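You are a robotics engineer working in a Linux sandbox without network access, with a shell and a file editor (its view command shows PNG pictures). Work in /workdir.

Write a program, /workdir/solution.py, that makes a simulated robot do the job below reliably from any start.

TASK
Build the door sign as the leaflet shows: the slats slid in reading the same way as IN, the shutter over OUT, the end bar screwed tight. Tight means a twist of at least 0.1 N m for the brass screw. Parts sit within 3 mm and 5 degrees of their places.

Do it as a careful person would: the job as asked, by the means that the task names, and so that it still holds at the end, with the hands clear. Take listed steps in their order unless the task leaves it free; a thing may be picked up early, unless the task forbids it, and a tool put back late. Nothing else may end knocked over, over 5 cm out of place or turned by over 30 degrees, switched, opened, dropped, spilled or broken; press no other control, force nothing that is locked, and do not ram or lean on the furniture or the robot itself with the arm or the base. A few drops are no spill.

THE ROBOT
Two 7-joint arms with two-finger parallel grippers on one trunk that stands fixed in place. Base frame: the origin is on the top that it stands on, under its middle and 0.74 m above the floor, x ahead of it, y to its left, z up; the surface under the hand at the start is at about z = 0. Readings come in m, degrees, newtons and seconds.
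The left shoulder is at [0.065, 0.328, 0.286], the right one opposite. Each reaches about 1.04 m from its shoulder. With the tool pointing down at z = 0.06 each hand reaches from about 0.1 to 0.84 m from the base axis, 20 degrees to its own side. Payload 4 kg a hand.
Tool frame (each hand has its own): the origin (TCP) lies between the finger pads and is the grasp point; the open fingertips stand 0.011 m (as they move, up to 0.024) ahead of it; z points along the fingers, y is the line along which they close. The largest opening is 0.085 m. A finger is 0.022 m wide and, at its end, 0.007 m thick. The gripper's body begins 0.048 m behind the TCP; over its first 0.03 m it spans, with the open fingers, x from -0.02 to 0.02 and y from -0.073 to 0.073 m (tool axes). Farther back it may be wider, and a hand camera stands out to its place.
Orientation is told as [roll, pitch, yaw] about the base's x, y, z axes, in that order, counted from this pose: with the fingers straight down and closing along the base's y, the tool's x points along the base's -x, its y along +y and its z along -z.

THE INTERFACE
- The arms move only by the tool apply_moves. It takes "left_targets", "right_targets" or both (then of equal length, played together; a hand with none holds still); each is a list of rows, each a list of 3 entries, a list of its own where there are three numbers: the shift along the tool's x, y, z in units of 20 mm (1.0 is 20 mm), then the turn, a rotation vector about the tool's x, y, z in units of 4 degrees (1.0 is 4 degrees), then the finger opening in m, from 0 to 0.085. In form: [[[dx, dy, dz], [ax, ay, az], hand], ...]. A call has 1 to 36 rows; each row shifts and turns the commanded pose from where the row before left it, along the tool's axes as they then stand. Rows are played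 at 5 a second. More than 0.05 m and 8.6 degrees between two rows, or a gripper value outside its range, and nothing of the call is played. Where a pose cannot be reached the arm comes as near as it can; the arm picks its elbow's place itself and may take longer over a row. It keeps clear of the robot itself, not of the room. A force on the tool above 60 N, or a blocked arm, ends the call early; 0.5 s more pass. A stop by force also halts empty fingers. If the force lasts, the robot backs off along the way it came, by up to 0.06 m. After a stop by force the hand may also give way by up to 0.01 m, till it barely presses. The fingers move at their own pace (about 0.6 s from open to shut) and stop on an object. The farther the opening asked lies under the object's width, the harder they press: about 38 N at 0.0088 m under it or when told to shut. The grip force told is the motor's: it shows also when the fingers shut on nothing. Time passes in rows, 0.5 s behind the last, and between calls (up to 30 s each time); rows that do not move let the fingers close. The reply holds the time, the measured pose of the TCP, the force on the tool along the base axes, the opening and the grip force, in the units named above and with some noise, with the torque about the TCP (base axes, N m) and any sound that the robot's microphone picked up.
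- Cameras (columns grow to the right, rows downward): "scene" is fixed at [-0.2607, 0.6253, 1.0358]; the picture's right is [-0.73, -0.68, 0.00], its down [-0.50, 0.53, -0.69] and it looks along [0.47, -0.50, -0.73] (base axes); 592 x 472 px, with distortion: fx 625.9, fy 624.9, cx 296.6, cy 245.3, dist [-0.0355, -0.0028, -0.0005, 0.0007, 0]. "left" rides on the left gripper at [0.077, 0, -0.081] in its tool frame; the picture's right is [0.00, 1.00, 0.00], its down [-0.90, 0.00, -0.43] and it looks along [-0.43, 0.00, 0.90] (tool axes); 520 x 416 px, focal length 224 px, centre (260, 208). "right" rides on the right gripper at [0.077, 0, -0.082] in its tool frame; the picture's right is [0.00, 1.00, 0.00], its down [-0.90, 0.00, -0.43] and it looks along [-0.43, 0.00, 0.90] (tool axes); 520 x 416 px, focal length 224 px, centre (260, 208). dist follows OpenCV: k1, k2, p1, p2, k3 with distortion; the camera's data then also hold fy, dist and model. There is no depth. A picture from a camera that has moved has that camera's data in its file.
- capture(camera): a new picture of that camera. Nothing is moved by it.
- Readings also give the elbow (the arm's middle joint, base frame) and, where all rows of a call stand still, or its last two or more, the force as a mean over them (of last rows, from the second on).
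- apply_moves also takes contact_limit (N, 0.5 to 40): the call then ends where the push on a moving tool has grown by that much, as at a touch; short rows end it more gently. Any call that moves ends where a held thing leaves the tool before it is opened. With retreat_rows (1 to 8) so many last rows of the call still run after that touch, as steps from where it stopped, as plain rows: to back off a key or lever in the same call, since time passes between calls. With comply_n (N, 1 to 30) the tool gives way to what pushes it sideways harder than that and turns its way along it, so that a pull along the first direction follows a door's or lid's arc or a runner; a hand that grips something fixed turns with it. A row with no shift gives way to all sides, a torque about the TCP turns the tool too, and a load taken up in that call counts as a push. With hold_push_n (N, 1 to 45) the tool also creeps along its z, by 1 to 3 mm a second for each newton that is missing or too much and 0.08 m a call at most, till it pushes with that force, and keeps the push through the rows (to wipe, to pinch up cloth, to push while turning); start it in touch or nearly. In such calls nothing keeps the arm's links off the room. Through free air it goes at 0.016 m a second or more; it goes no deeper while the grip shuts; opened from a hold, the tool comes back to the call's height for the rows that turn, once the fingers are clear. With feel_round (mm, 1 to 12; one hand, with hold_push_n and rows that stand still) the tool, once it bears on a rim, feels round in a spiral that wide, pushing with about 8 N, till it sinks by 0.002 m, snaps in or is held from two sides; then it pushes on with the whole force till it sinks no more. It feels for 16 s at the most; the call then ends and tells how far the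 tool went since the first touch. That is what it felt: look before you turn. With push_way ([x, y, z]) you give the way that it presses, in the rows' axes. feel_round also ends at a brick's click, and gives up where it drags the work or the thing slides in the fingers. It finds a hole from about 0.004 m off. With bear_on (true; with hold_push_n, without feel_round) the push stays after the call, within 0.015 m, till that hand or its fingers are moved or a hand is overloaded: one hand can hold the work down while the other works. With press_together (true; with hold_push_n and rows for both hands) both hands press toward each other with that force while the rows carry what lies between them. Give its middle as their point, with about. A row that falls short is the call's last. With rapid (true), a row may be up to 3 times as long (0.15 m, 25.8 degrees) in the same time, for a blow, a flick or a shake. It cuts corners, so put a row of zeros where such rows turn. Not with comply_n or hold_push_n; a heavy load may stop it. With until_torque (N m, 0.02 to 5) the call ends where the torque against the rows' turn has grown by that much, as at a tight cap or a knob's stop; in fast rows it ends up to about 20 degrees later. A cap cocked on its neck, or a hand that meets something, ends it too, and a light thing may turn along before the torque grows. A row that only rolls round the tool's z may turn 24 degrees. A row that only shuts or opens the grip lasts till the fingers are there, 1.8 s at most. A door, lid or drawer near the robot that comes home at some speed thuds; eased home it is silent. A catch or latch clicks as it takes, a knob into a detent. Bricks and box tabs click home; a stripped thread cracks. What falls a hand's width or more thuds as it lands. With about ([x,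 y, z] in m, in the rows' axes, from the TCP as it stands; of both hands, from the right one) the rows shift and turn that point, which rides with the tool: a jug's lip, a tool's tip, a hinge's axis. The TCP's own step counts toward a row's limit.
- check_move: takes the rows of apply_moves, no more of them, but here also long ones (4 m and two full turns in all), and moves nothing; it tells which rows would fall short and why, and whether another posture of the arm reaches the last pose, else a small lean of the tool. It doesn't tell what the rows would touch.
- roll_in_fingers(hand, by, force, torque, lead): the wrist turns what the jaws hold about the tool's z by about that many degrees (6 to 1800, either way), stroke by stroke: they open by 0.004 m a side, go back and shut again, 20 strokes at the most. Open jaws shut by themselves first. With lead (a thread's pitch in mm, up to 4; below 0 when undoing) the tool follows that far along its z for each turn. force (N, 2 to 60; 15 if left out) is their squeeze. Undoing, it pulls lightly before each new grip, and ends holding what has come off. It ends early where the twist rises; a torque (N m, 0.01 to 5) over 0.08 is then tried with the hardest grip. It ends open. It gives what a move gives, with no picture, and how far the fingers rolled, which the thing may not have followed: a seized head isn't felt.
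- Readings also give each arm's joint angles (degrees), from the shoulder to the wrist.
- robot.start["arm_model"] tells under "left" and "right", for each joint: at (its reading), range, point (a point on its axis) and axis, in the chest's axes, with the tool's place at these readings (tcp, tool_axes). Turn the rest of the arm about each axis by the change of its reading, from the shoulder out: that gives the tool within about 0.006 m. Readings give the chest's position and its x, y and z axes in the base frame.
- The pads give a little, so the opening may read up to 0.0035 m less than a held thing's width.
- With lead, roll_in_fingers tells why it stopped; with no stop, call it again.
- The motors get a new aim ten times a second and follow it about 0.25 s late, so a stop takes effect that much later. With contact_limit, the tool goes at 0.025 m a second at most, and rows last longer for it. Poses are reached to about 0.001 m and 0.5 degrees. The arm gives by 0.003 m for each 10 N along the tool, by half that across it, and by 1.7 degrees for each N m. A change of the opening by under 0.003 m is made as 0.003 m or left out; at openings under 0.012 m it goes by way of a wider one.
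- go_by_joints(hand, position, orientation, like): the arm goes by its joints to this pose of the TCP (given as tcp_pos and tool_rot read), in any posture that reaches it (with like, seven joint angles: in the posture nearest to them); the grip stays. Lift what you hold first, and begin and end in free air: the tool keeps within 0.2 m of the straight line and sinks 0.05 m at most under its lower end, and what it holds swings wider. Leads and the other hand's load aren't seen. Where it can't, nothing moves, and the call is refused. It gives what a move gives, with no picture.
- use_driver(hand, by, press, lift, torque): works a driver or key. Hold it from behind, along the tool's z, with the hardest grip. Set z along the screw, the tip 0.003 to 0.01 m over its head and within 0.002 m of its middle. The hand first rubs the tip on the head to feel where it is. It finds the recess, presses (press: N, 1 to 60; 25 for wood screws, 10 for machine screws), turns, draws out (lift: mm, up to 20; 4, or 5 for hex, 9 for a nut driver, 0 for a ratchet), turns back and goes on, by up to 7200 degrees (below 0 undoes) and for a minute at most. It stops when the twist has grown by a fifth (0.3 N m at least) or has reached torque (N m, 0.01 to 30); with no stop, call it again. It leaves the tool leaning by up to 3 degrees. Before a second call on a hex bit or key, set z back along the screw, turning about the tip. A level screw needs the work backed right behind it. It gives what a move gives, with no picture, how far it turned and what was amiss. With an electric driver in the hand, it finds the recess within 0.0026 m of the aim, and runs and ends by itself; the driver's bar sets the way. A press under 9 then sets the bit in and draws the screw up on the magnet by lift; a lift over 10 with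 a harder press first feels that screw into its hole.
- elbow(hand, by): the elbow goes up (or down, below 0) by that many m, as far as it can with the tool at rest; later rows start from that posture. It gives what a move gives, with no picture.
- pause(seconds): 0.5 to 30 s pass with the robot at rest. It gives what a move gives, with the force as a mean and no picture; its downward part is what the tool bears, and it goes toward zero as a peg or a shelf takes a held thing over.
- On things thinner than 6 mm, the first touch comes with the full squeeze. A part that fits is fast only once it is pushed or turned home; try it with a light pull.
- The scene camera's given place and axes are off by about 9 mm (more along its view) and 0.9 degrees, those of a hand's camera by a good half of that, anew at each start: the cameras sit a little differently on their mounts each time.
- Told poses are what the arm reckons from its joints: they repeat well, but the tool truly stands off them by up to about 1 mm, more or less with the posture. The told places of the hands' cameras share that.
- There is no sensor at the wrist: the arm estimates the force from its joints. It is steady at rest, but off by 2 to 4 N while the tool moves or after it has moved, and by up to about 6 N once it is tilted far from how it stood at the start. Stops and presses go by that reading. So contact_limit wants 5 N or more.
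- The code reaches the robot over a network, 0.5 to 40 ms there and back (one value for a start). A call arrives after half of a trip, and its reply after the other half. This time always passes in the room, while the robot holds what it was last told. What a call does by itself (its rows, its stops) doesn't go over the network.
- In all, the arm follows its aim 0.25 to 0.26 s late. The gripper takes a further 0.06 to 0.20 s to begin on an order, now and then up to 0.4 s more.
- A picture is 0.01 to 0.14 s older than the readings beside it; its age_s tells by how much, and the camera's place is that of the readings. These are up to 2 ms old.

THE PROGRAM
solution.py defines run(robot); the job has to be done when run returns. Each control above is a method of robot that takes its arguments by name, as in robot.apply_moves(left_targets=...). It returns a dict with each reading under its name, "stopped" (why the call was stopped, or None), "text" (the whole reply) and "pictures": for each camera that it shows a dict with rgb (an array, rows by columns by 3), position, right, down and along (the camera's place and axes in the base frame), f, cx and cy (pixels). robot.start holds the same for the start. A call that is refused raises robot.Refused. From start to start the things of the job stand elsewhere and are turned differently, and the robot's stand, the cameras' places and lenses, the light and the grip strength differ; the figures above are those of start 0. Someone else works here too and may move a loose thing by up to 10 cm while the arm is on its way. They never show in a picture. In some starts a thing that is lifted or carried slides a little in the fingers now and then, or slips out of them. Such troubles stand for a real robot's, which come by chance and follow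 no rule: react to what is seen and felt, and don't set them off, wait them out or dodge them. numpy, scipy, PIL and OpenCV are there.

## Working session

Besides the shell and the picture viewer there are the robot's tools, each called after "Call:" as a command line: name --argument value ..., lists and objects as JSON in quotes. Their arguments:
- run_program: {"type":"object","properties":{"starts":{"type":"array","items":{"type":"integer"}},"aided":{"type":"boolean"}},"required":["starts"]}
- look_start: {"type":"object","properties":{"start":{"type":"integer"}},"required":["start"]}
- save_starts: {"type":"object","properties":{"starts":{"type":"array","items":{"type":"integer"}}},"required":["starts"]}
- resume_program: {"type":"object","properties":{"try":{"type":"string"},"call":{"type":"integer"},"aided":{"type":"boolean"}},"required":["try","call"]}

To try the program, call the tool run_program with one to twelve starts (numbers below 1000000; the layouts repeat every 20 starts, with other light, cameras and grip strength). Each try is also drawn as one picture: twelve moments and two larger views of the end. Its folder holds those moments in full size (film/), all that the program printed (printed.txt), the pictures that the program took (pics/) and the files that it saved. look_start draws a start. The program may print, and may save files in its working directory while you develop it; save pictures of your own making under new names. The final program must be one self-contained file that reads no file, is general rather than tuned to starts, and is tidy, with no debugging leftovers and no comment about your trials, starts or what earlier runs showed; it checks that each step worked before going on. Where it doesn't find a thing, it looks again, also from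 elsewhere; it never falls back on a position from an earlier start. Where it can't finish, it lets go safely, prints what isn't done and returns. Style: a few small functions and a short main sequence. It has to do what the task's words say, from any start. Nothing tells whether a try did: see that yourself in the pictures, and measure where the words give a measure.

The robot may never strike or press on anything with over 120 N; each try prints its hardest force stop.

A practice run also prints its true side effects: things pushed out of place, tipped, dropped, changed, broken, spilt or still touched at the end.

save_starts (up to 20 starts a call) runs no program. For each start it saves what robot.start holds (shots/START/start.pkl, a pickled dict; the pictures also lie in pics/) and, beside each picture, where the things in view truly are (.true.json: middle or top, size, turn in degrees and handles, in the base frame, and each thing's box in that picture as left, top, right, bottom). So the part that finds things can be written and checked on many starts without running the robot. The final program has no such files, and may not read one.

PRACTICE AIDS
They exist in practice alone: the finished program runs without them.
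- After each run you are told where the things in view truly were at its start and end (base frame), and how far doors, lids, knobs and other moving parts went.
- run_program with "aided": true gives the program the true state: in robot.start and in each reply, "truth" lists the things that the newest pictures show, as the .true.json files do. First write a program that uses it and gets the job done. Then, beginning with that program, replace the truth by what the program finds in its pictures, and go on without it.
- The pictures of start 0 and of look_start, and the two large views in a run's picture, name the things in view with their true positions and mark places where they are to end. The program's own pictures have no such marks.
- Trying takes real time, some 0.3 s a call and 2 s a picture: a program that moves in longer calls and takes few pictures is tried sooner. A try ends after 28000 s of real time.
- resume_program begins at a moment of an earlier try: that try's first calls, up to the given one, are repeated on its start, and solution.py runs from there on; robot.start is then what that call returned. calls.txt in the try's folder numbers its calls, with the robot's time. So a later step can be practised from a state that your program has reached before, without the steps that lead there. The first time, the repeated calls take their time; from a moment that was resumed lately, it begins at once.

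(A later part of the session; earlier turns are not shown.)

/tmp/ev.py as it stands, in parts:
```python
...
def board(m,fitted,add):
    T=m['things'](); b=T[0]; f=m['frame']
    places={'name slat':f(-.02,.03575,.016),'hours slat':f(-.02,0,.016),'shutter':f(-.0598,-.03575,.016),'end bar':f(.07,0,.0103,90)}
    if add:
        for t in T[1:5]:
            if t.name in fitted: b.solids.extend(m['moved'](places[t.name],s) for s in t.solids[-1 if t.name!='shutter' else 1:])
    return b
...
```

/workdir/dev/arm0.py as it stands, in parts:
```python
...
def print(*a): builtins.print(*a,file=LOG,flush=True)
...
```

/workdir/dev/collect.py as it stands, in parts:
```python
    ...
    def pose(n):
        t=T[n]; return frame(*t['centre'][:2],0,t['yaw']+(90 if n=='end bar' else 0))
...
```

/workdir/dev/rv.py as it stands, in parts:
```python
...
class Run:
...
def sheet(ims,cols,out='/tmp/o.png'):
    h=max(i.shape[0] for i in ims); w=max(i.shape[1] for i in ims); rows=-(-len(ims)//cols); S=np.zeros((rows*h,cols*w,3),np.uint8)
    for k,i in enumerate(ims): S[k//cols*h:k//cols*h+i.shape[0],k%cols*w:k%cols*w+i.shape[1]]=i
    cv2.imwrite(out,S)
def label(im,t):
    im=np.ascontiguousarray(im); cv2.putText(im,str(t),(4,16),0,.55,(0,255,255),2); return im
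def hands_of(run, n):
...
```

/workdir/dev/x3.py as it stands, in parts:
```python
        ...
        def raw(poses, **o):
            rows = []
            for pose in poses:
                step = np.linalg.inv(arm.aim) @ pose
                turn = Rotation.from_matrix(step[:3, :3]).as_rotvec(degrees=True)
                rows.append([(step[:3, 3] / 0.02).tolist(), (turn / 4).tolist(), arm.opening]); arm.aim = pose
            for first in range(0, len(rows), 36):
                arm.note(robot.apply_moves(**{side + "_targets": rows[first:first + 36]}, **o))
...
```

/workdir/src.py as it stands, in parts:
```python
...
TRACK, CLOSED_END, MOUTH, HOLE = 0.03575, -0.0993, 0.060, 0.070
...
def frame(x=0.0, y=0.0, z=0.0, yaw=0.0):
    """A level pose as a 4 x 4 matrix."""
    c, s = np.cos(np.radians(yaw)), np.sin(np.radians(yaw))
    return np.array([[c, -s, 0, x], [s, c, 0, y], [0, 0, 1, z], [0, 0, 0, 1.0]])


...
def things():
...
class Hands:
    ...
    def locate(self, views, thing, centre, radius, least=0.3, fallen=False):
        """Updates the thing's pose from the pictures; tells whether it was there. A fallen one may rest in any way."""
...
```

Call:
run_program --starts '[181,185,183,184,186,187,190,193,198,182,189,180]' --aided false

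```text
start 181: the program ran to its end; ended at 1041 s after 674 calls; force stops 0; side effects: none; picture: runs/072_start181/film.png
truly, at the start (base frame, m): door sign board middle [0.157, -0.571, 0.012], turned 113.0 degrees; name slat middle [0.436, -0.445, 0.006], turned -104.0 degrees; hours slat middle [0.306, -0.578, 0.006], turned -82.0 degrees; shutter middle [0.432, -0.586, 0.011], turned -5.0 degrees; end bar middle [0.325, -0.424, 0.008], turned 134.0 degrees; brass screw middle [0.398, -0.844, 0.004], turned -90.0 degrees; letter i middle [0.441, -0.04, 0.008], turned -110.0 degrees; letter a middle [0.433, 0.04, 0.008], turned -80.0 degrees; letter e middle [0.433, -0.12, 0.008], turned -84.0 degrees; name board middle [0.298, 0.08, 0.013], turned -90.0 degrees; letter m middle [0.441, 0.12, 0.008], turned -95.0 degrees; letter c middle [0.441, -0.199, 0.008], turned -104.0 degrees; letter s middle [0.433, 0.2, 0.008], turned -75.0 degrees; cross screwdriver middle [0.338, -0.293, 0.015], turned 162.0 degrees; steel parts dish middle [0.64, 0.08, 0.021], turned 90.0 degrees; insulating tape middle [0.66, -0.09, 0.01], turned 90.0 degrees
truly, at the end (base frame, m): door sign board middle [0.141, -0.657, 0.012], turned 32.0 degrees; name slat middle [0.105, -0.637, 0.022], turned 32.0 degrees; hours slat middle [0.124, -0.668, 0.022], turned 32.0 degrees; shutter middle [0.108, -0.72, 0.027], turned -148.0 degrees; end bar middle [0.2, -0.62, 0.018], turned 31.0 degrees; brass screw middle [0.2, -0.62, 0.017], turned 34.0 degrees

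start 185: the program ran to its end; ended at 1099 s after 650 calls; force stops 0; side effects: none; picture: runs/072_start185/film.png
truly, at the start (base frame, m): door sign board middle [0.158, -0.128, 0.012], turned -79.0 degrees; name slat middle [0.373, 0.074, 0.006], turned -101.0 degrees; hours slat middle [0.189, 0.079, 0.006], turned -46.0 degrees; shutter middle [0.356, -0.141, 0.011], turned -113.0 degrees; end bar middle [0.428, -0.329, 0.008], turned 137.0 degrees; brass screw middle [0.222, -0.299, 0.004], turned 21.0 degrees; leaflet middle [0.568, 0.035, 0.133], turned -93.0 degrees; screw holder middle [0.368, -0.235, 0.009], turned -90.0 degrees; mug middle [0.6, -0.41, 0.048], turned 130.0 degrees
truly, at the end (base frame, m): door sign board middle [0.185, -0.069, 0.012], turned -5.0 degrees; name slat middle [0.168, -0.032, 0.022], turned -4.0 degrees; hours slat middle [0.165, -0.068, 0.022], turned -5.0 degrees; shutter middle [0.122, -0.1, 0.027], turned 175.0 degrees; end bar middle [0.255, -0.074, 0.018], turned 175.0 degrees; brass screw middle [0.255, -0.075, 0.017], turned 53.0 degrees; name board middle [0.248, 0.58, 0.013], turned -90.0 degrees; cross screwdriver middle [0.222, 0.203, 0.015], turned 173.0 degrees

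start 183: the program ran to its end; ended at 999 s after 600 calls; force stops 0; side effects: none; picture: runs/072_start183/film.png
truly, at the start (base frame, m): door sign board middle [0.171, 0.112, 0.012], turned -99.0 degrees; name slat middle [0.422, 0.196, 0.006], turned -89.0 degrees; hours slat middle [0.323, 0.124, 0.006], turned -89.0 degrees; shutter middle [0.401, -0.046, 0.011], turned 158.0 degrees; end bar middle [0.282, -0.24, 0.008], turned -100.0 degrees; brass screw middle [0.324, -0.079, 0.004], turned -169.0 degrees; leaflet middle [0.57, 0.134, 0.133], turned -92.0 degrees; screw holder middle [0.368, -0.135, 0.009], turned -90.0 degrees; mug middle [0.6, -0.31, 0.048], turned 130.0 degrees; letter c middle [0.391, 0.401, 0.008], turned -104.0 degrees; cross screwdriver middle [0.227, 0.342, 0.015], turned 176.0 degrees; letter e middle [0.383, 0.48, 0.008], turned -84.0 degrees
truly, at the end (base frame, m): door sign board middle [0.189, 0.131, 0.012], turned -109.0 degrees; name slat middle [0.229, 0.137, 0.022], turned -109.0 degrees; hours slat middle [0.195, 0.149, 0.022], turned -109.0 degrees; shutter middle [0.175, 0.2, 0.027], turned 71.0 degrees; end bar middle [0.166, 0.065, 0.018], turned -110.0 degrees; cross screwdriver middle [0.227, 0.341, 0.015], turned 176.0 degrees; name board middle [0.248, 0.68, 0.013], turned -90.0 degrees; letter e middle [0.383, 0.48, 0.008], turned -84.0 degrees; letter i middle [0.391, 0.56, 0.008], turned -110.0 degrees; letter c middle [0.391, 0.401, 0.008], turned -104.0 degrees

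start 184: the program ran to its end; ended at 1248 s after 853 calls; force stops 0; side effects: none; picture: runs/072_start184/film.png
truly, at the start (base frame, m): door sign board middle [0.248, 0.118, 0.012], turned -105.0 degrees; name slat middle [0.471, 0.143, 0.006], turned -94.0 degrees; hours slat middle [0.38, 0.18, 0.006], turned -87.0 degrees; shutter middle [0.264, -0.073, 0.011], turned 113.0 degrees; end bar middle [0.365, -0.112, 0.008], turned -177.0 degrees; brass screw middle [0.352, -0.223, 0.004], turned 44.0 degrees; letter e middle [0.433, 0.48, 0.008], turned -84.0 degrees; letter c middle [0.441, 0.401, 0.008], turned -104.0 degrees; insulating tape middle [0.66, 0.51, 0.01], turned 90.0 degrees; letter i middle [0.441, 0.56, 0.008], turned -110.0 degrees; screw holder middle [0.418, -0.135, 0.009], turned -90.0 degrees; letter a middle [0.433, 0.64, 0.008], turned -80.0 degrees; leaflet middle [0.626, 0.01, 0.133], turned -91.0 degrees; steel parts dish middle [0.64, 0.68, 0.021], turned 90.0 degrees; letter m middle [0.441, 0.72, 0.008], turned -95.0 degrees; cross screwdriver middle [0.234, 0.342, 0.015], turned -144.0 degrees
truly, at the end (base frame, m): door sign board middle [0.224, 0.126, 0.012], turned -115.0 degrees; name slat middle [0.264, 0.129, 0.022], turned -115.0 degrees; hours slat middle [0.232, 0.144, 0.022], turned -115.0 degrees; shutter middle [0.216, 0.196, 0.027], turned 65.0 degrees; end bar middle [0.194, 0.062, 0.018], turned -115.0 degrees; brass screw middle [0.194, 0.063, 0.017], turned 174.0 degrees; cross screwdriver middle [0.234, 0.341, 0.015], turned -145.0 degrees; name board middle [0.298, 0.68, 0.013], turned -90.0 degrees

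start 186: the program ran to its end; ended at 895 s after 527 calls; force stops 0; side effects: none; picture: runs/072_start186/film.png
truly, at the start (base frame, m): door sign board middle [0.247, 0.087, 0.012], turned -43.0 degrees; name slat middle [0.494, 0.086, 0.006], turned -97.0 degrees; hours slat middle [0.412, 0.172, 0.006], turned -90.0 degrees; shutter middle [0.241, -0.11, 0.011], turned 95.0 degrees; end bar middle [0.421, -0.001, 0.008], turned -173.0 degrees; brass screw middle [0.49, -0.159, 0.004], turned 61.0 degrees; letter c middle [0.441, 0.401, 0.008], turned -104.0 degrees; letter e middle [0.433, 0.48, 0.008], turned -84.0 degrees; insulating tape middle [0.66, 0.51, 0.01], turned 90.0 degrees; letter i middle [0.441, 0.56, 0.008], turned -110.0 degrees; screw holder middle [0.418, -0.135, 0.009], turned -90.0 degrees; letter a middle [0.433, 0.64, 0.008], turned -80.0 degrees; leaflet middle [0.632, 0.07, 0.133], turned -90.0 degrees; steel parts dish middle [0.64, 0.68, 0.021], turned 90.0 degrees; cross screwdriver middle [0.237, 0.31, 0.015], turned -168.0 degrees; letter m middle [0.441, 0.72, 0.008], turned -95.0 degrees
truly, at the end (base frame, m): door sign board middle [0.252, 0.098, 0.012], turned -67.0 degrees; name slat middle [0.278, 0.131, 0.022], turned -67.0 degrees; hours slat middle [0.244, 0.117, 0.022], turned -67.0 degrees; shutter middle [0.195, 0.139, 0.027], turned 113.0 degrees; end bar middle [0.28, 0.034, 0.018], turned 113.0 degrees; brass screw middle [0.28, 0.034, 0.017], turned -163.0 degrees; cross screwdriver middle [0.237, 0.31, 0.015], turned -168.0 degrees; name board middle [0.298, 0.68, 0.013], turned -90.0 degrees

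start 187: the program ran to its end; ended at 2492 s after 2069 calls; force stops 0; side effects: none; picture: runs/072_start187/film.png
truly, at the start (base frame, m): door sign board middle [0.194, 0.005, 0.012], turned -113.0 degrees; name slat middle [0.408, 0.035, 0.006], turned -92.0 degrees; hours slat middle [0.355, -0.053, 0.006], turned -90.0 degrees; shutter middle [0.463, -0.299, 0.011], turned -94.0 degrees; end bar middle [0.159, -0.2, 0.008], turned 15.0 degrees; brass screw middle [0.329, -0.178, 0.004], turned 157.0 degrees; leaflet middle [0.582, -0.03, 0.133], turned -90.0 degrees; screw holder middle [0.368, -0.235, 0.009], turned -90.0 degrees; mug middle [0.6, -0.41, 0.048], turned 130.0 degrees; letter c middle [0.391, 0.301, 0.008], turned -104.0 degrees
truly, at the end (base frame, m): door sign board middle [0.202, 0.029, 0.012], turned -68.0 degrees; name slat middle [0.227, 0.061, 0.022], turned -68.0 degrees; hours slat middle [0.194, 0.048, 0.022], turned -68.0 degrees; shutter middle [0.146, 0.071, 0.027], turned 112.0 degrees; end bar middle [0.227, -0.036, 0.018], turned 112.0 degrees; brass screw middle [0.247, -0.053, 0.02], turned 86.0 degrees; name board middle [0.248, 0.58, 0.013], turned -90.0 degrees; cross screwdriver middle [0.14, 0.207, 0.015], turned 178.0 degrees; letter e middle [0.383, 0.38, 0.008], turned -84.0 degrees
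Stopped: the screw does not get tight. Not done: tighten the screw, make sure that the shutter still covers OUT, put the screwdriver back

start 190: the program ran to its end; ended at 1085 s after 653 calls; force stops 0; side effects: none; picture: runs/072_start190/film.png
truly, at the start (base frame, m): door sign board middle [0.216, 0.128, 0.012], turned 91.0 degrees; name slat middle [0.435, 0.146, 0.006], turned -86.0 degrees; hours slat middle [0.37, 0.138, 0.006], turned -84.0 degrees; shutter middle [0.269, -0.05, 0.011], turned -139.0 degrees; end bar middle [0.385, -0.08, 0.008], turned 98.0 degrees; brass screw middle [0.423, 0.008, 0.004], turned -145.0 degrees; screw holder middle [0.368, -0.135, 0.009], turned -90.0 degrees; leaflet middle [0.582, 0.07, 0.133], turned -90.0 degrees; cross screwdriver middle [0.32, 0.297, 0.015], turned 179.0 degrees; letter c middle [0.391, 0.401, 0.008], turned -104.0 degrees; letter e middle [0.383, 0.48, 0.008], turned -84.0 degrees; insulating tape middle [0.61, 0.51, 0.01], turned 90.0 degrees; letter i middle [0.391, 0.56, 0.008], turned -110.0 degrees; mug middle [0.6, -0.31, 0.048], turned 130.0 degrees
truly, at the end (base frame, m): door sign board middle [0.187, 0.095, 0.012], turned 21.0 degrees; name slat middle [0.156, 0.122, 0.022], turned 21.0 degrees; hours slat middle [0.168, 0.088, 0.022], turned 21.0 degrees; shutter middle [0.143, 0.04, 0.027], turned -160.0 degrees; end bar middle [0.253, 0.12, 0.018], turned -160.0 degrees; brass screw middle [0.252, 0.119, 0.017], turned 127.0 degrees; name board middle [0.248, 0.68, 0.013], turned -90.0 degrees; letter e middle [0.383, 0.48, 0.008], turned -84.0 degrees; cross screwdriver middle [0.32, 0.297, 0.015], turned 179.0 degrees; letter c middle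 [0.391, 0.401, 0.008], turned -104.0 degrees

start 193: the program ran to its end; ended at 1225 s after 780 calls; force stops 0; side effects: none; picture: runs/072_start193/film.png
truly, at the start (base frame, m): door sign board middle [0.279, 0.14, 0.012], turned -88.0 degrees; name slat middle [0.485, 0.167, 0.006], turned 100.0 degrees; hours slat middle [0.409, 0.181, 0.006], turned -95.0 degrees; shutter middle [0.262, -0.028, 0.011], turned 26.0 degrees; end bar middle [0.427, 0.033, 0.008], turned -78.0 degrees; brass screw middle [0.416, -0.038, 0.004], turned 159.0 degrees; letter c middle [0.441, 0.401, 0.008], turned -104.0 degrees; letter e middle [0.433, 0.48, 0.008], turned -84.0 degrees; screw holder middle [0.418, -0.135, 0.009], turned -90.0 degrees; letter i middle [0.441, 0.56, 0.008], turned -110.0 degrees; cross screwdriver middle [0.312, 0.301, 0.015], turned 177.0 degrees; insulating tape middle [0.66, 0.51, 0.01], turned 90.0 degrees; leaflet middle [0.632, 0.07, 0.133], turned -90.0 degrees; letter a middle [0.433, 0.64, 0.008], turned -80.0 degrees; steel parts dish middle [0.64, 0.68, 0.021], turned 90.0 degrees; letter m middle [0.441, 0.72, 0.008], turned -95.0 degrees
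truly, at the end (base frame, m): door sign board middle [0.209, 0.159, 0.012], turned -110.0 degrees; name slat middle [0.25, 0.165, 0.022], turned -110.0 degrees; hours slat middle [0.216, 0.177, 0.022], turned -110.0 degrees; shutter middle [0.196, 0.228, 0.027], turned 70.0 degrees; end bar middle [0.185, 0.093, 0.018], turned -110.0 degrees; brass screw middle [0.185, 0.093, 0.017], turned 179.0 degrees; name board middle [0.298, 0.68, 0.013], turned -90.0 degrees; cross screwdriver middle [0.312, 0.301, 0.015], turned 178.0 degrees

start 198: the program ran to its end; ended at 1049 s after 606 calls; force stops 0; side effects: none; picture: runs/072_start198/film.png
truly, at the start (base frame, m): door sign board middle [0.179, 0.124, 0.012], turned 85.0 degrees; name slat middle [0.448, 0.158, 0.006], turned -126.0 degrees; hours slat middle [0.315, -0.001, 0.006], turned -78.0 degrees; shutter middle [0.453, -0.221, 0.011], turned 106.0 degrees; end bar middle [0.463, -0.026, 0.008], turned -175.0 degrees; brass screw middle [0.336, -0.193, 0.004], turned -100.0 degrees; cross screwdriver middle [0.32, 0.295, 0.015], turned 176.0 degrees; letter c middle [0.441, 0.401, 0.008], turned -104.0 degrees; leaflet middle [0.632, 0.07, 0.133], turned -90.0 degrees; screw holder middle [0.418, -0.135, 0.009], turned -90.0 degrees; letter e middle [0.433, 0.48, 0.008], turned -84.0 degrees; letter i middle [0.441, 0.56, 0.008], turned -110.0 degrees; insulating tape middle [0.66, 0.51, 0.01], turned 90.0 degrees; mug middle [0.65, -0.31, 0.048], turned 130.0 degrees
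truly, at the end (base frame, m): door sign board middle [0.143, -0.037, 0.012], turned 44.0 degrees; name slat middle [0.104, -0.025, 0.022], turned 44.0 degrees; hours slat middle [0.129, -0.051, 0.022], turned 44.0 degrees; shutter middle [0.124, -0.105, 0.027], turned 44.0 degrees; end bar middle [0.194, 0.011, 0.018], turned -137.0 degrees; brass screw middle [0.194, 0.011, 0.017], turned 68.0 degrees; name board middle [0.298, 0.68, 0.013], turned -90.0 degrees; cross screwdriver middle [0.32, 0.294, 0.015], turned 177.0 degrees

start 182: the program ran to its end; ended at 1208 s after 736 calls; force stops 0; side effects: none; picture: runs/072_start182/film.png
truly, at the start (base frame, m): door sign board middle [0.196, 0.098, 0.012], turned 43.0 degrees; name slat middle [0.377, -0.029, 0.006], turned -132.0 degrees; hours slat middle [0.328, 0.067, 0.006], turned -146.0 degrees; shutter middle [0.08, -0.117, 0.011], turned -76.0 degrees; end bar middle [0.204, -0.158, 0.008], turned -121.0 degrees; brass screw middle [0.008, -0.08, 0.004], turned 68.0 degrees; leaflet middle [0.425, -0.185, 0.133], turned -135.0 degrees; letter c middle [0.525, 0.184, 0.008], turned -149.0 degrees; letter e middle [0.575, 0.245, 0.008], turned -129.0 degrees; cross screwdriver middle [0.351, 0.273, 0.015], turned 121.0 degrees; letter i middle [0.637, 0.296, 0.008], turned -155.0 degrees; letter a middle [0.688, 0.359, 0.008], turned -125.0 degrees; name board middle [0.621, 0.482, 0.013], turned -135.0 degrees; insulating tape middle [0.757, 0.106, 0.01], turned 45.0 degrees; letter m middle [0.75, 0.409, 0.008], turned -140.0 degrees; screw holder middle [0.129, -0.179, 0.009], turned -135.0 degrees
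truly, at the end (base frame, m): door sign board middle [0.134, 0.139, 0.012], turned -10.0 degrees; name slat middle [0.122, 0.178, 0.022], turned -10.0 degrees; hours slat middle [0.114, 0.142, 0.022], turned -10.0 degrees; shutter middle [0.068, 0.114, 0.027], turned 170.0 degrees; end bar middle [0.203, 0.127, 0.018], turned 170.0 degrees; brass screw middle [0.203, 0.127, 0.017], turned 96.0 degrees; mug middle [0.17, -0.467, 0.048], turned 85.0 degrees; screw holder middle [0.129, -0.179, 0.009], turned -135.0 degrees

start 189: the program ran to its end; ended at 913 s after 509 calls; force stops 0; side effects: none; picture: runs/072_start189/film.png
truly, at the start (base frame, m): door sign board middle [0.2, 0.006, 0.012], turned 59.0 degrees; name slat middle [0.465, 0.142, 0.006], turned 104.0 degrees; hours slat middle [0.383, 0.068, 0.006], turned -89.0 degrees; shutter middle [0.28, -0.307, 0.011], turned 117.0 degrees; end bar middle [0.48, -0.132, 0.008], turned 12.0 degrees; brass screw middle [0.442, 0.002, 0.004], turned 28.0 degrees; leaflet middle [0.632, 0.02, 0.133], turned -90.0 degrees; screw holder middle [0.418, -0.185, 0.009], turned -90.0 degrees; cross screwdriver middle [0.295, 0.234, 0.015], turned 180.0 degrees; letter c middle [0.441, 0.351, 0.008], turned -104.0 degrees; mug middle [0.65, -0.36, 0.048], turned 130.0 degrees; letter e middle [0.433, 0.43, 0.008], turned -84.0 degrees
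truly, at the end (base frame, m): door sign board middle [0.183, 0.019, 0.012], turned 28.0 degrees; name slat middle [0.148, 0.041, 0.022], turned 28.0 degrees; hours slat middle [0.165, 0.01, 0.022], turned 28.0 degrees; shutter middle [0.147, -0.041, 0.027], turned 28.0 degrees; end bar middle [0.245, 0.053, 0.018], turned 28.0 degrees; brass screw middle [0.244, 0.052, 0.017], turned -75.0 degrees; name board middle [0.298, 0.63, 0.013], turned -90.0 degrees

start 180: the program ran to its end; ended at 902 s after 526 calls; force stops 0; side effects: none; picture: runs/072_start180/film.png
truly, at the start (base frame, m): door sign board middle [0.21, 0.083, 0.012], turned -88.0 degrees; name slat middle [0.468, 0.16, 0.006], turned -90.0 degrees; hours slat middle [0.373, 0.062, 0.006], turned 118.0 degrees; shutter middle [0.34, -0.152, 0.011], turned 117.0 degrees; end bar middle [0.478, -0.025, 0.008], turned 7.0 degrees; brass screw middle [0.382, 0.208, 0.004], turned 147.0 degrees; screw holder middle [0.418, -0.135, 0.009], turned -90.0 degrees; leaflet middle [0.632, 0.07, 0.133], turned -90.0 degrees; cross screwdriver middle [0.218, 0.29, 0.015], turned -156.0 degrees; letter c middle [0.441, 0.401, 0.008], turned -104.0 degrees; letter e middle [0.433, 0.48, 0.008], turned -84.0 degrees
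truly, at the end (base frame, m): door sign board middle [0.219, 0.088, 0.012], turned -96.0 degrees; name slat middle [0.256, 0.103, 0.022], turned -96.0 degrees; hours slat middle [0.221, 0.107, 0.022], turned -96.0 degrees; shutter middle [0.189, 0.152, 0.027], turned 84.0 degrees; end bar middle [0.212, 0.018, 0.018], turned 84.0 degrees; brass screw middle [0.212, 0.019, 0.017], turned -79.0 degrees; cross screwdriver middle [0.218, 0.291, 0.015], turned -157.0 degrees; name board middle [0.298, 0.68, 0.013], turned -90.0 degrees
```

```bash
cd /workdir; cp -r dev dev_bak16; cat dev/sum.sh; dev/sum.sh 072; grep -n "stand_screw\|roll_down\|tighten\|set_bar" runs/072_start187/log.txt | head
```

```text
#!/bin/bash
# sum.sh PREFIX : event counts per run
for r in /workdir/runs/$1*; do f=$r/log.txt; printf "%s calls %s" $(basename $r) $(tail -1 $f | awk '{print $1}'); for k in "left the tool" " find  " " shift  " " shove  " "roll_over  " "turn_over  " "lift_out  " " start_in_track  " " stroke  " " drive  " "put_aside" "steady .*False" "close_on .*False" " elbow " " ! "; do printf " | %s %s" "$(echo $k | cut -c1-8)" $(grep -c -E "$k" $f); done; echo; done
072_start180 calls 526 | left the 1 | find 1 | shift 4 | shove 0 | roll_ove 0 | turn_ove 0 | lift_out 0 | start_in 3 | stroke 1 | drive 1 | put_asid 0 | steady . 0 | close_on 0 | elbow 24 | ! 1
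072_start181 calls 674 | left the 4 | find 5 | shift 8 | shove 0 | roll_ove 0 | turn_ove 0 | lift_out 0 | start_in 3 | stroke 1 | drive 1 | put_asid 0 | steady . 0 | close_on 0 | elbow 24 | ! 4
072_start182 calls 736 | left the 2 | find 3 | shift 5 | shove 0 | roll_ove 0 | turn_ove 0 | lift_out 0 | start_in 3 | stroke 2 | drive 1 | put_asid 1 | steady . 1 | close_on 1 | elbow 22 | ! 2
072_start183 calls 600 | left the 0 | find 0 | shift 4 | shove 0 | roll_ove 0 | turn_ove 0 | lift_out 0 | start_in 3 | stroke 1 | drive 1 | put_asid 0 | steady . 0 | close_on 0 | elbow 27 | ! 0
072_start184 calls 853 | left the 3 | find 2 | shift 7 | shove 0 | roll_ove 0 | turn_ove 0 | lift_out 0 | start_in 3 | stroke 4 | drive 2 | put_asid 0 | steady . 0 | close_on 0 | elbow 30 | ! 3
072_start185 calls 650 | left the 0 | find 0 | shift 4 | shove 0 | roll_ove 0 | turn_ove 0 | lift_out 0 | start_in 3 | stroke 2 | drive 1 | put_asid 0 | steady . 0 | close_on 0 | elbow 40 | ! 0
072_start186 calls 527 | left the 0 | find 0 | shift 4 | shove 0 | roll_ove 0 | turn_ove 0 | lift_out 0 | start_in 3 | stroke 1 | drive 1 | put_asid 0 | steady . 0 | close_on 0 | elbow 22 | ! 0
072_start187 calls 2069 | left the 5 | find 5 | shift 3 | shove 0 | roll_ove 1 | turn_ove 0 | lift_out 0 | start_in 3 | stroke 32 | drive 6 | put_asid 2 | steady . 2 | close_on 0 | elbow 56 | ! 5
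072_start189 calls 509 | left the 0 | find 0 | shift 3 | shove 0 | roll_ove 0 | turn_ove 0 | lift_out 0 | start_in 3 | stroke 1 | drive 1 | put_asid 0 | steady . 0 | close_on 0 | elbow 20 | ! 0
072_start190 calls 653 | left the 0 | find 0 | shift 4 | shove 0 | roll_ove 0 | turn_ove 0 | lift_out 0 | start_in 3 | stroke 1 | drive 1 | put_asid 0 | steady . 0 | close_on 0 | elbow 34 | ! 0
072_start193 calls 780 | left the 11 | find 10 | shift 7 | shove 0 | roll_ove 1 | turn_ove 0 | lift_out 0 | start_in 3 | stroke 1 | drive 1 | put_asid 1 | steady . 1 | close_on 0 | elbow 25 | ! 11
072_start198 calls 605 | left the 0 | find 0 | shift 4 | shove 0 | roll_ove 0 | turn_ove 0 | lift_out 0 | start_in 3 | stroke 1 | drive 1 | put_asid 0 | steady . 0 | close_on 0 | elbow 37 | ! 2
121: 244  376  set_bar  end bar
202: 330  486  stand_screw  screw
269: 435  615  roll_down 
275: 453  640  tighten  screwdriver
```

View /workdir/runs/072_start187/film.png

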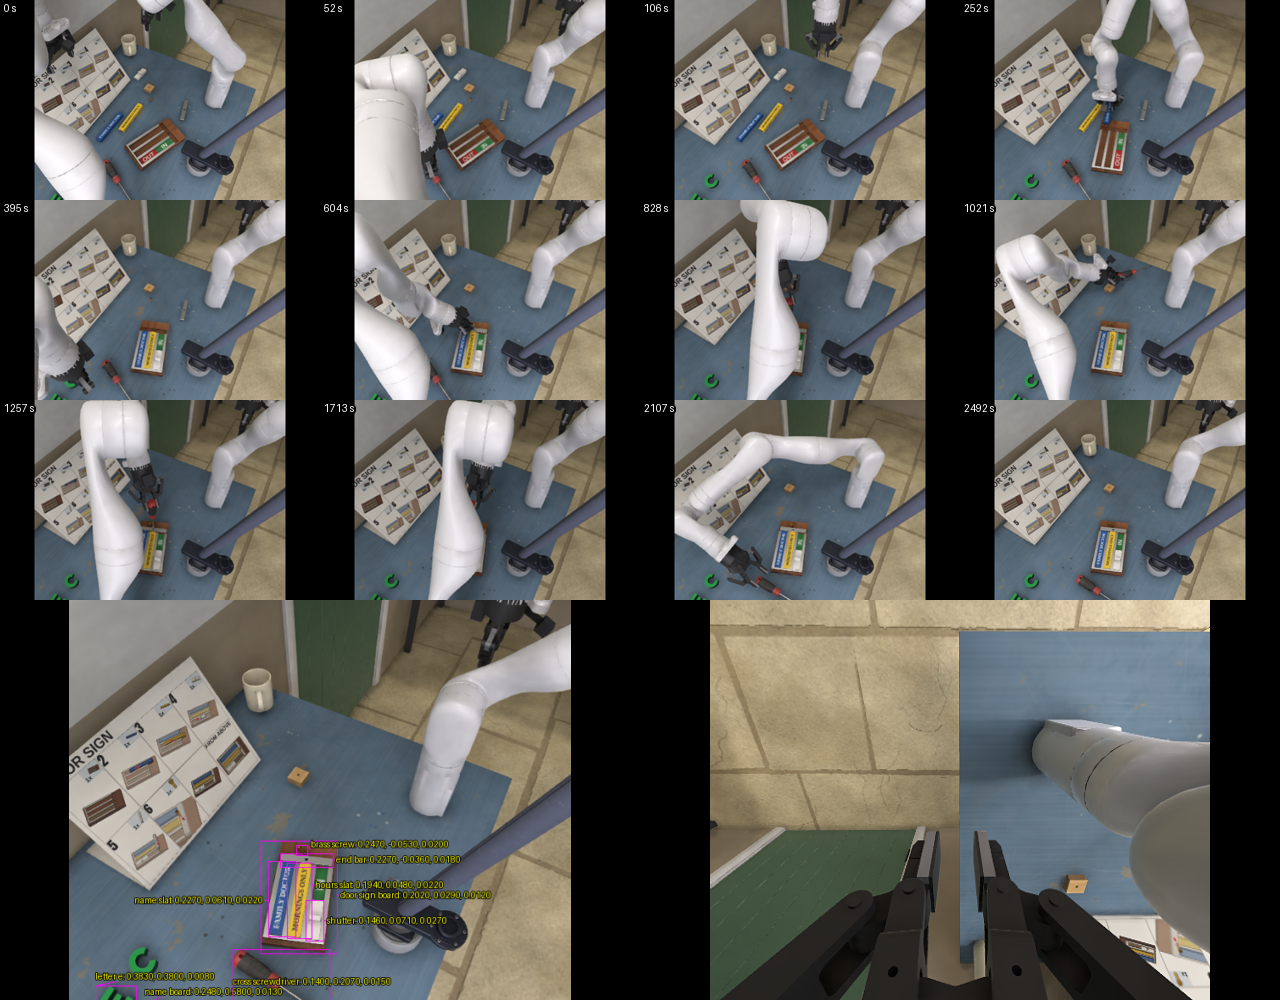

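```bash
cd /workdir; sed -n 202,330p runs/072_start187/log.txt | cut -c1-190
```

```text
 330  486  stand_screw  screw
 330  486   bring  screw [7] 0.026
 330  486    shift  screw [800]  -> [0.4587,L,(0.0,0.0,26.3,180.0),(260.1,-302.3,0.0,-150.0)] 
 330  486    pick  L screw (0.0,0.0,26.3,180.0)
 335  492     locate  [v335] screw [0.33, -0.188] 0.13 -> True (329.9,-188.3,0.0,94.3)
 335  492     confirm  v335 screw -> True s0.97 (329.8,-188.3,0.0,94.2)
 337  494      confirm  v337 screw -> True s0.80 (329.7,-188.3,0.0,94.9)
 340  497      confirm  v340 screw -> False s0.35 (329.8,-188.3,0.0,95.0)
 340  497     close_on  L screw (0.0,0.0,26.3,180.0) -> True w10.3 f42.0
 340  497    pick -> True 
 340  497    lay  L (260.1,-302.3,0.0,-150.0)
 340  497     carry  L (260.2,-302.3,25.6,30.0)
 344  504     carry -> True 
 348  508   bring -> [L,(70.0,4.1,41.9,-90.0 p32)] 
 348  508   bring  screw [7] 0.026
 348  508    pick  L screw (-11.5,0.0,25.0,0.0 p50)
 348  508     route [[0.05, 0.0, 0.0, -0.0, 0.0],False]
 353  518     elbow left [58, 49, -12, 83, -19, 19, 45] 
 355  521     elbow left [55, 50, -10, 82, -45, 28, 84] 
 357  523     locate  [v357] screw [0.26, -0.302] 0.13 -> True (259.5,-301.7,0.0,-150.4)
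 357  523     confirm  v357 screw -> True s0.95 (259.5,-301.7,0.0,-150.4)
 359  524      confirm  v359 screw -> True s0.96 (259.6,-301.7,0.0,-149.9)
 362  528      confirm  v362 screw -> False s0.35 (259.8,-302.2,0.0,-150.2)
 362  528     close_on  L screw (-11.5,0.0,25.0,0.0 p50) -> True w10.3 f41.4
 362  528    pick -> True 
 362  528    carry  L (231.3,-56.8,0.0,21.5)
 362  528     route [[0.16, 0.0, 0.0, 0.0, 0.0],False]
 370  540     elbow left [81, 53, 21, 78, -24, 29, 6] 
 373  544     elbow left [79, 51, 12, 78, 0, 37, -32] 
 375  548    carry -> True 
 376  548    confirm  v376 board -> True s0.94 (198.7,26.3,0.0,-68.3)
 376  548    hole v376 [-0.708, 1.234]
 376  548    steady  L v376 -> False [21,23.2][[-0.5, 0.62], [-0.5, 0.59], [-8.0, 0.25], [4.75, 0.5], [4.0, 0.72]]
 376  548    put_aside screw
 376  548    lay  L (229.6,-242.6,0.0,180.0)
 376  548     carry  L (241.2,-242.6,24.5,180.0 p50)
 376  548      route [[0.16, 0.0, 0.0, -0.0, 0.0],False]
 381  555      ! l wanted (241.2,-242.6,51.0,180.0 p50) at (290.0,-244.2,65.4,-42.6 p16) w0.0 stopped in row 5 (left hand): the held thing left the tool; the commanded pose is now the measur
 382  556      find  screw
 394  567       follow  [v386,v390,v394] -> True s0.84 (198.4,27.6,0.0,-68.4)
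 394  567       locate  [v386,v390,v394] screw [0.29, -0.244] 0.25 0.22 True -> True (274.0,-211.5,0.0,21.1)
 394  567     carry -> False 
 394  567   bring -> [L,(70.0,-5.1,49.3,90.0 p-82)] 
 394  567   bring  screw [7] 0.026
 394  567    pick  L screw (15.6,9.0,38.2,30.0 p-32)
 397  574     locate  [v397] screw [0.274, -0.212] 0.13 -> True (274.4,-211.3,0.0,21.3)
 397  574     confirm  v397 screw -> True s0.95 (274.4,-211.3,0.0,20.9)
 399  576      confirm  v399 screw -> True s0.94 (274.5,-211.2,0.0,19.4)
 402  579      confirm  v402 screw -> False s0.00 (271.3,-202.5,0.0,19.5)
 402  579     close_on  L screw (15.6,9.0,38.2,30.0 p-32) -> True w10.8 f41.4
 402  579    pick -> True 
 402  579    carry  L (230.4,-57.7,0.0,51.6)
 402  579     route [[0.0, 0.0, 0.0, 0.0, 0.0],True]
 407  585    carry -> True 
 408  585    confirm  v408 board -> True s0.95 (199.9,27.2,0.0,-68.4)
 408  585    hole v408 [-0.275, 0.235]
 408  585    steady  L v408 -> True [23.4,23.2][[-0.25, 0.87], [-0.25, 0.78], [-0.25, 0.7], [-0.5, 0.91], [-0.5, 0.93]]
 408  585   bring -> [L,(70.0,0.0,26.0,90.0)] 
 412  590   touch l [0.2, -0.1, 8.3] tip 39.9 w10.8
 415  593   touch l [-0.2, -0.3, 8.3] tip 39.9 w10.8
 418  596   touch l [0.0, 0.0, 8.0] tip 39.6 w10.8
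 421  600   touch l [-0.7, 0.7, 8.4] tip 40.0 w10.8
 431  610    follow  [v431] -> True s0.95 (200.2,27.5,0.0,-68.6)
 431  610   inspect  0.07 0 -> v431 
 431  610   feel  0.04
 434  614    touch l [0.7, -0.3, 14.2] tip 36.2 w0.0
 435  615   feel -> 0.03618 
 435  615  roll_down 
 441  625   touch l [0.1, -0.1, 2.8] tip 25.8 w20.0
 446  633   roll 0.0 xyz [0.2255, -0.0374, 0.0517] q7 -80.3 the jaws are shut, and hold nothing
 449  637   roll 0.0 xyz [0.2259, -0.0375, 0.0517] q7 -80.3 the jaws are shut, and hold nothing
 453  640    follow  [v453] -> True s0.92 (199.9,27.4,0.0,-68.5)
 453  640   inspect  0.07 0 -> v453 
 453  640  tighten  screwdriver
 453  640   bring  screwdriver  None
 453  640    shift  screwdriver [729]  -> [1.018,L,(-49.4,0.0,26.7,180.0 p-20),(289.9,-362.6,0.0,-120.0)] 
 453  640    pick  L screwdriver (-49.4,0.0,26.7,180.0 p-20)
 456  644     locate  [v456] screwdriver [0.231, 0.215] 0.13 -> True (232.5,214.7,0.0,157.5)
 456  644     confirm  v456 screwdriver -> True s0.77 (232.5,214.7,0.0,157.5)
 458  646      confirm  v458 screwdriver -> True s0.60 (233.0,213.6,0.0,158.1)
 461  650      confirm  v461 screwdriver -> True s0.53 (233.5,213.6,0.0,158.2)
 461  650     close_on  L screwdriver (-49.4,0.0,26.7,180.0 p-20) -> True w33.1 f41.6
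 461  650    pick -> True 
 461  650    lay  L (289.9,-362.6,0.0,-120.0)
 461  650     carry  L (314.5,-320.0,27.1,60.0 p-20)
 461  650      route [[0.0, 0.0, 0.0, 0.0, 0.0],True]
 466  660     carry -> True 
 470  665   bring -> [L,(184.2,34.4,166.0,18.0 p12)] 
 470  665   bring  screwdriver  None
 470  665    pick  L screwdriver (-78.6,0.0,23.4,0.0 p55)
 470  665     route [[-0.05, 0.0, 0.0, -0.0, -25.0],False]
 477  679     elbow left [44, 47, -20, 90, -28, 20, 68] 
 479  682     elbow left [42, 51, -15, 88, -59, 31, 109] 
 481  683     locate  [v481] screwdriver [0.29, -0.363] 0.13 -> True (288.4,-363.9,0.0,-120.3)
 481  683     confirm  v481 screwdriver -> True s0.75 (288.4,-363.9,0.0,-120.3)
 483  685      confirm  v483 screwdriver -> True s0.76 (288.4,-364.2,0.0,-120.3)
 486  688      confirm  v486 screwdriver -> True s0.68 (288.8,-364.8,0.0,-120.8)
 486  688     close_on  L screwdriver (-78.6,0.0,23.4,0.0 p55) -> True w33.1 f41.4
 486  688    pick -> True 
 486  688    carry  L (283.3,-118.4,181.9,-35.5 p-32)
 486  688     route [[0.05, -8.0, 0.0, 0.0, 0.0],False]
 497  702    carry -> True 
 498  702    confirm  v498 board -> True s0.63 (198.6,28.6,0.0,-68.4)
 498  702    steady  L v498 -> True [[-0.75, 0.72], [-0.25, 0.19], [0.75, 0.55], [-8.0, -0.12], [1.75, 0.05]]
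 498  702   bring -> [L,(130.4,13.8,102.0,33.0 p-87)] 
 498  702   drive  L (130.4,13.8,102.0,33.0 p-87)
 498  702    gauge_tip  L (130.4,13.8,102.0,33.0 p-87)
 501  708     touch l [1.4, -0.7, 8.4] tip 159.8 w33.1
 503  709     hole v503 [-0.772, -1.359]
 503  709    gauge_tip -> True 
 506  713    follow  [v506] -> True s0.86 (198.8,28.7,0.0,-67.8) Fz0 Mz0.08 tip41.6
 506  713    hole v506 [1.298, 1.298]
 506  713    stroke  L (226.7,-37.2,0.0,-83.4)
 510  719     follow  [v510] -> True s0.88 (199.0,28.1,0.0,-67.9) Fz-2 Mz0.26 tip24.1
 512  721     follow  [v512] -> True s0.92 (199.3,28.1,0.0,-68.1) Fz-2 Mz0.40 tip23.5
 514  723     follow  [v514] -> True s0.90 (199.8,28.1,0.0,-68.3) Fz-1 Mz0.27 tip24.4
 516  724     follow  [v516] -> True s0.91 (200.0,28.2,0.0,-68.5) Fz-3 Mz0.03 tip24.2
 518  726     follow  [v518] -> True s0.95 (200.5,28.5,0.0,-68.7) Fz-1 Mz0.29 tip24.0
 520  727     follow  [v520] -> True s0.92 (201.0,28.9,0.0,-69.1) Fz-2 Mz0.25 tip23.8
 522  729     follow  [v522] -> True s0.86 (201.0,28.8,0.0,-69.1) Fz0 Mz0.15 tip24.4
 524  730     follow  [v524] -> True s0.73 (201.5,29.2,0.0,-69.2) Fz-1 Mz0.06 tip24.1
 526  732     follow  [v526] -> True s0.69 (201.1,28.5,0.0,-68.4) Fz-2 Mz0.08 tip23.7
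 528  734     follow  [v528] -> True s0.86 (201.2,29.5,0.0,-68.3) Fz-3 Mz0.22 tip23.8
 530  735     follow  [v530] -> True s0.91 (201.0,28.5,0.0,-68.2) Fz-2 Mz0.17 tip24.3
 532  736     follow  [v532] -> True s0.96 (201.0,27.8,0.0,-68.3) Fz-1 Mz0.00 tip23.7
 534  740    stroke -> False 
 534  740    gauge_tip  L (130.4,13.8,102.0,33.0 p-87)
 537  746     touch l [0.8, -0.1, 12.9] tip 164.6 w32.0
 539  748     hole v539 [0.271, 0.675]
```

```bash
cd /workdir; cat > /tmp/t2.py <<'E'
import sys; sys.path.insert(0,'/workdir/dev')
from rv import *
R=Run('072_start187')
ims=[label(R[n].raw[...,::-1].copy(),n) for n in (362,399,402,408,431,453)]
sheet(ims,3)
E
python3 /tmp/t2.py; sed -n '409,436p' runs/072_start187/calls.txt | cut -c1-250
```

```text
409 585.9 s apply_moves
410 587.0 s apply_moves
411 588.3 s apply_moves
412 590.0 s apply_moves
413 590.9 s apply_moves
414 591.8 s apply_moves
415 593.3 s apply_moves
416 594.2 s apply_moves
417 595.1 s apply_moves
418 596.5 s apply_moves
419 597.4 s apply_moves
420 598.4 s apply_moves
421 599.8 s apply_moves
422 600.7 s apply_moves
423 601.8 s apply_moves
424 603.9 s apply_moves
425 604.8 s apply_moves
426 606.1 s apply_moves
427 606.9 s go_by_joints
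428 608.0 s apply_moves
429 608.9 s apply_moves
430 609.8 s apply_moves
431 609.8 s capture
432 611.7 s apply_moves
433 612.6 s apply_moves
434 614.4 s apply_moves
435 615.4 s apply_moves
436 616.5 s apply_moves
```

View /tmp/o.png

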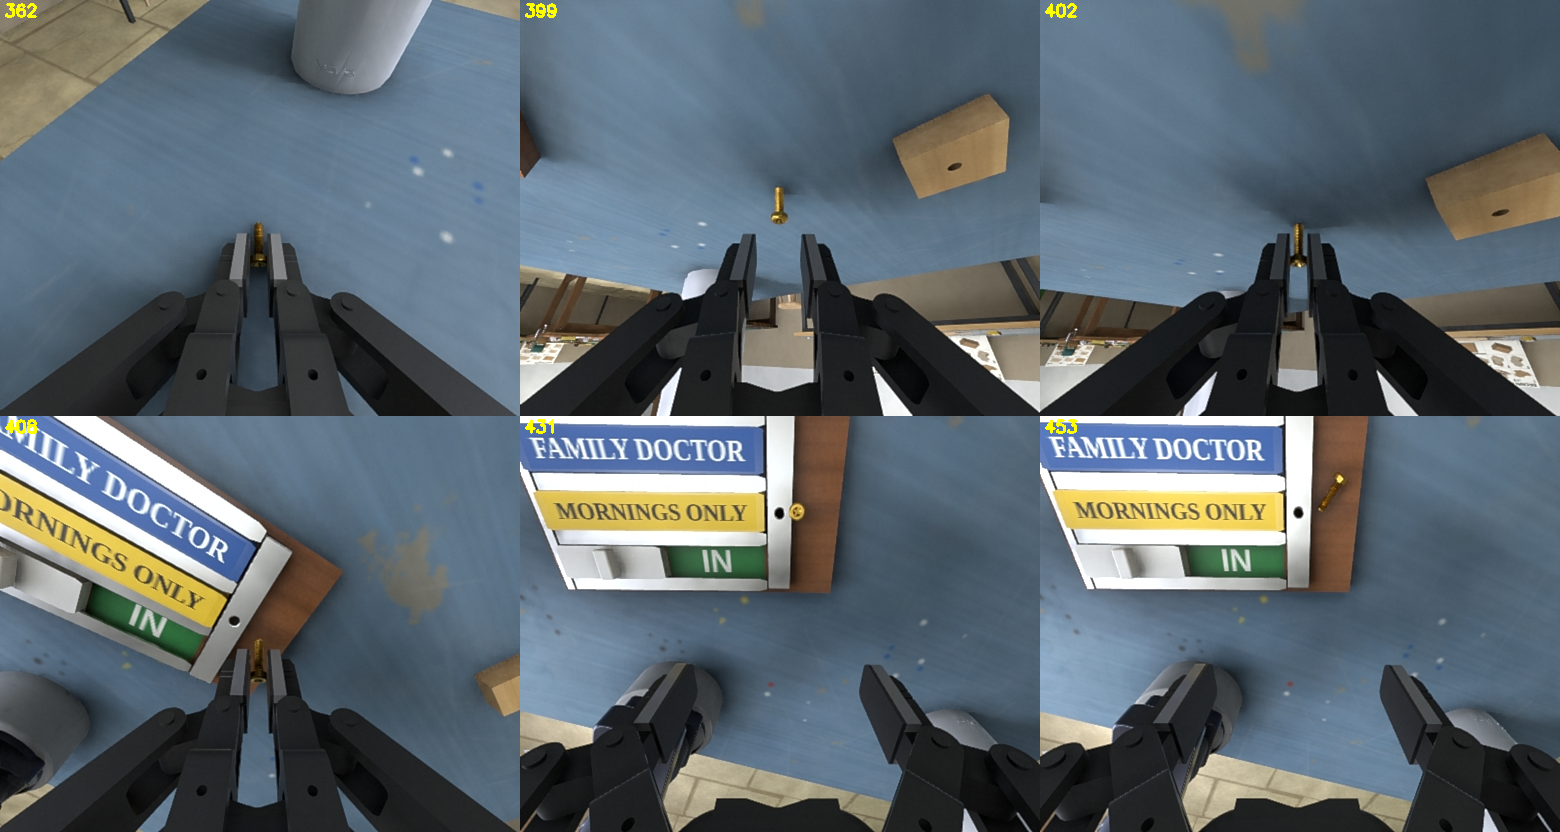

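```bash
cd /workdir; cat > /tmp/t2.py <<'E'
import sys; sys.path.insert(0,'/workdir/dev')
from rv import *
R=Run('072_start187')
def crop(n,c,r=40,k=5): return label(cv2.resize(R[n].raw[c[1]-r:c[1]+r,c[0]-r:c[0]+r,::-1],None,fx=k,fy=k,interpolation=cv2.INTER_CUBIC),n)
sheet([crop(362,(258,245)),crop(376,(258,245)),crop(402,(258,245)),crop(408,(258,235)),crop(399,(258,205)),crop(397,(258,170)),crop(431,(265,96)),crop(453,(275,85))],4)
h=hands_of('072_start187',431); s=h.things[5]; s.home=frame(); s.pose=h.board.pose@frame(HOLE); s.fitted=False
for n in (431,453):
    h.things[6].pose=None
    print(n,h.locate([R[n]],s,(h.board.pose@frame(HOLE))[:2,3],.25,.22,True), np.round((np.linalg.inv(h.board.pose)@s.pose)[:3,3]*1e3,1), s.top)
E
python3 /tmp/t2.py
```

```text
431 True [78.8 -1.9 33.9] 0.025
453 False [78.8 -1.9 33.9] 0.025
```

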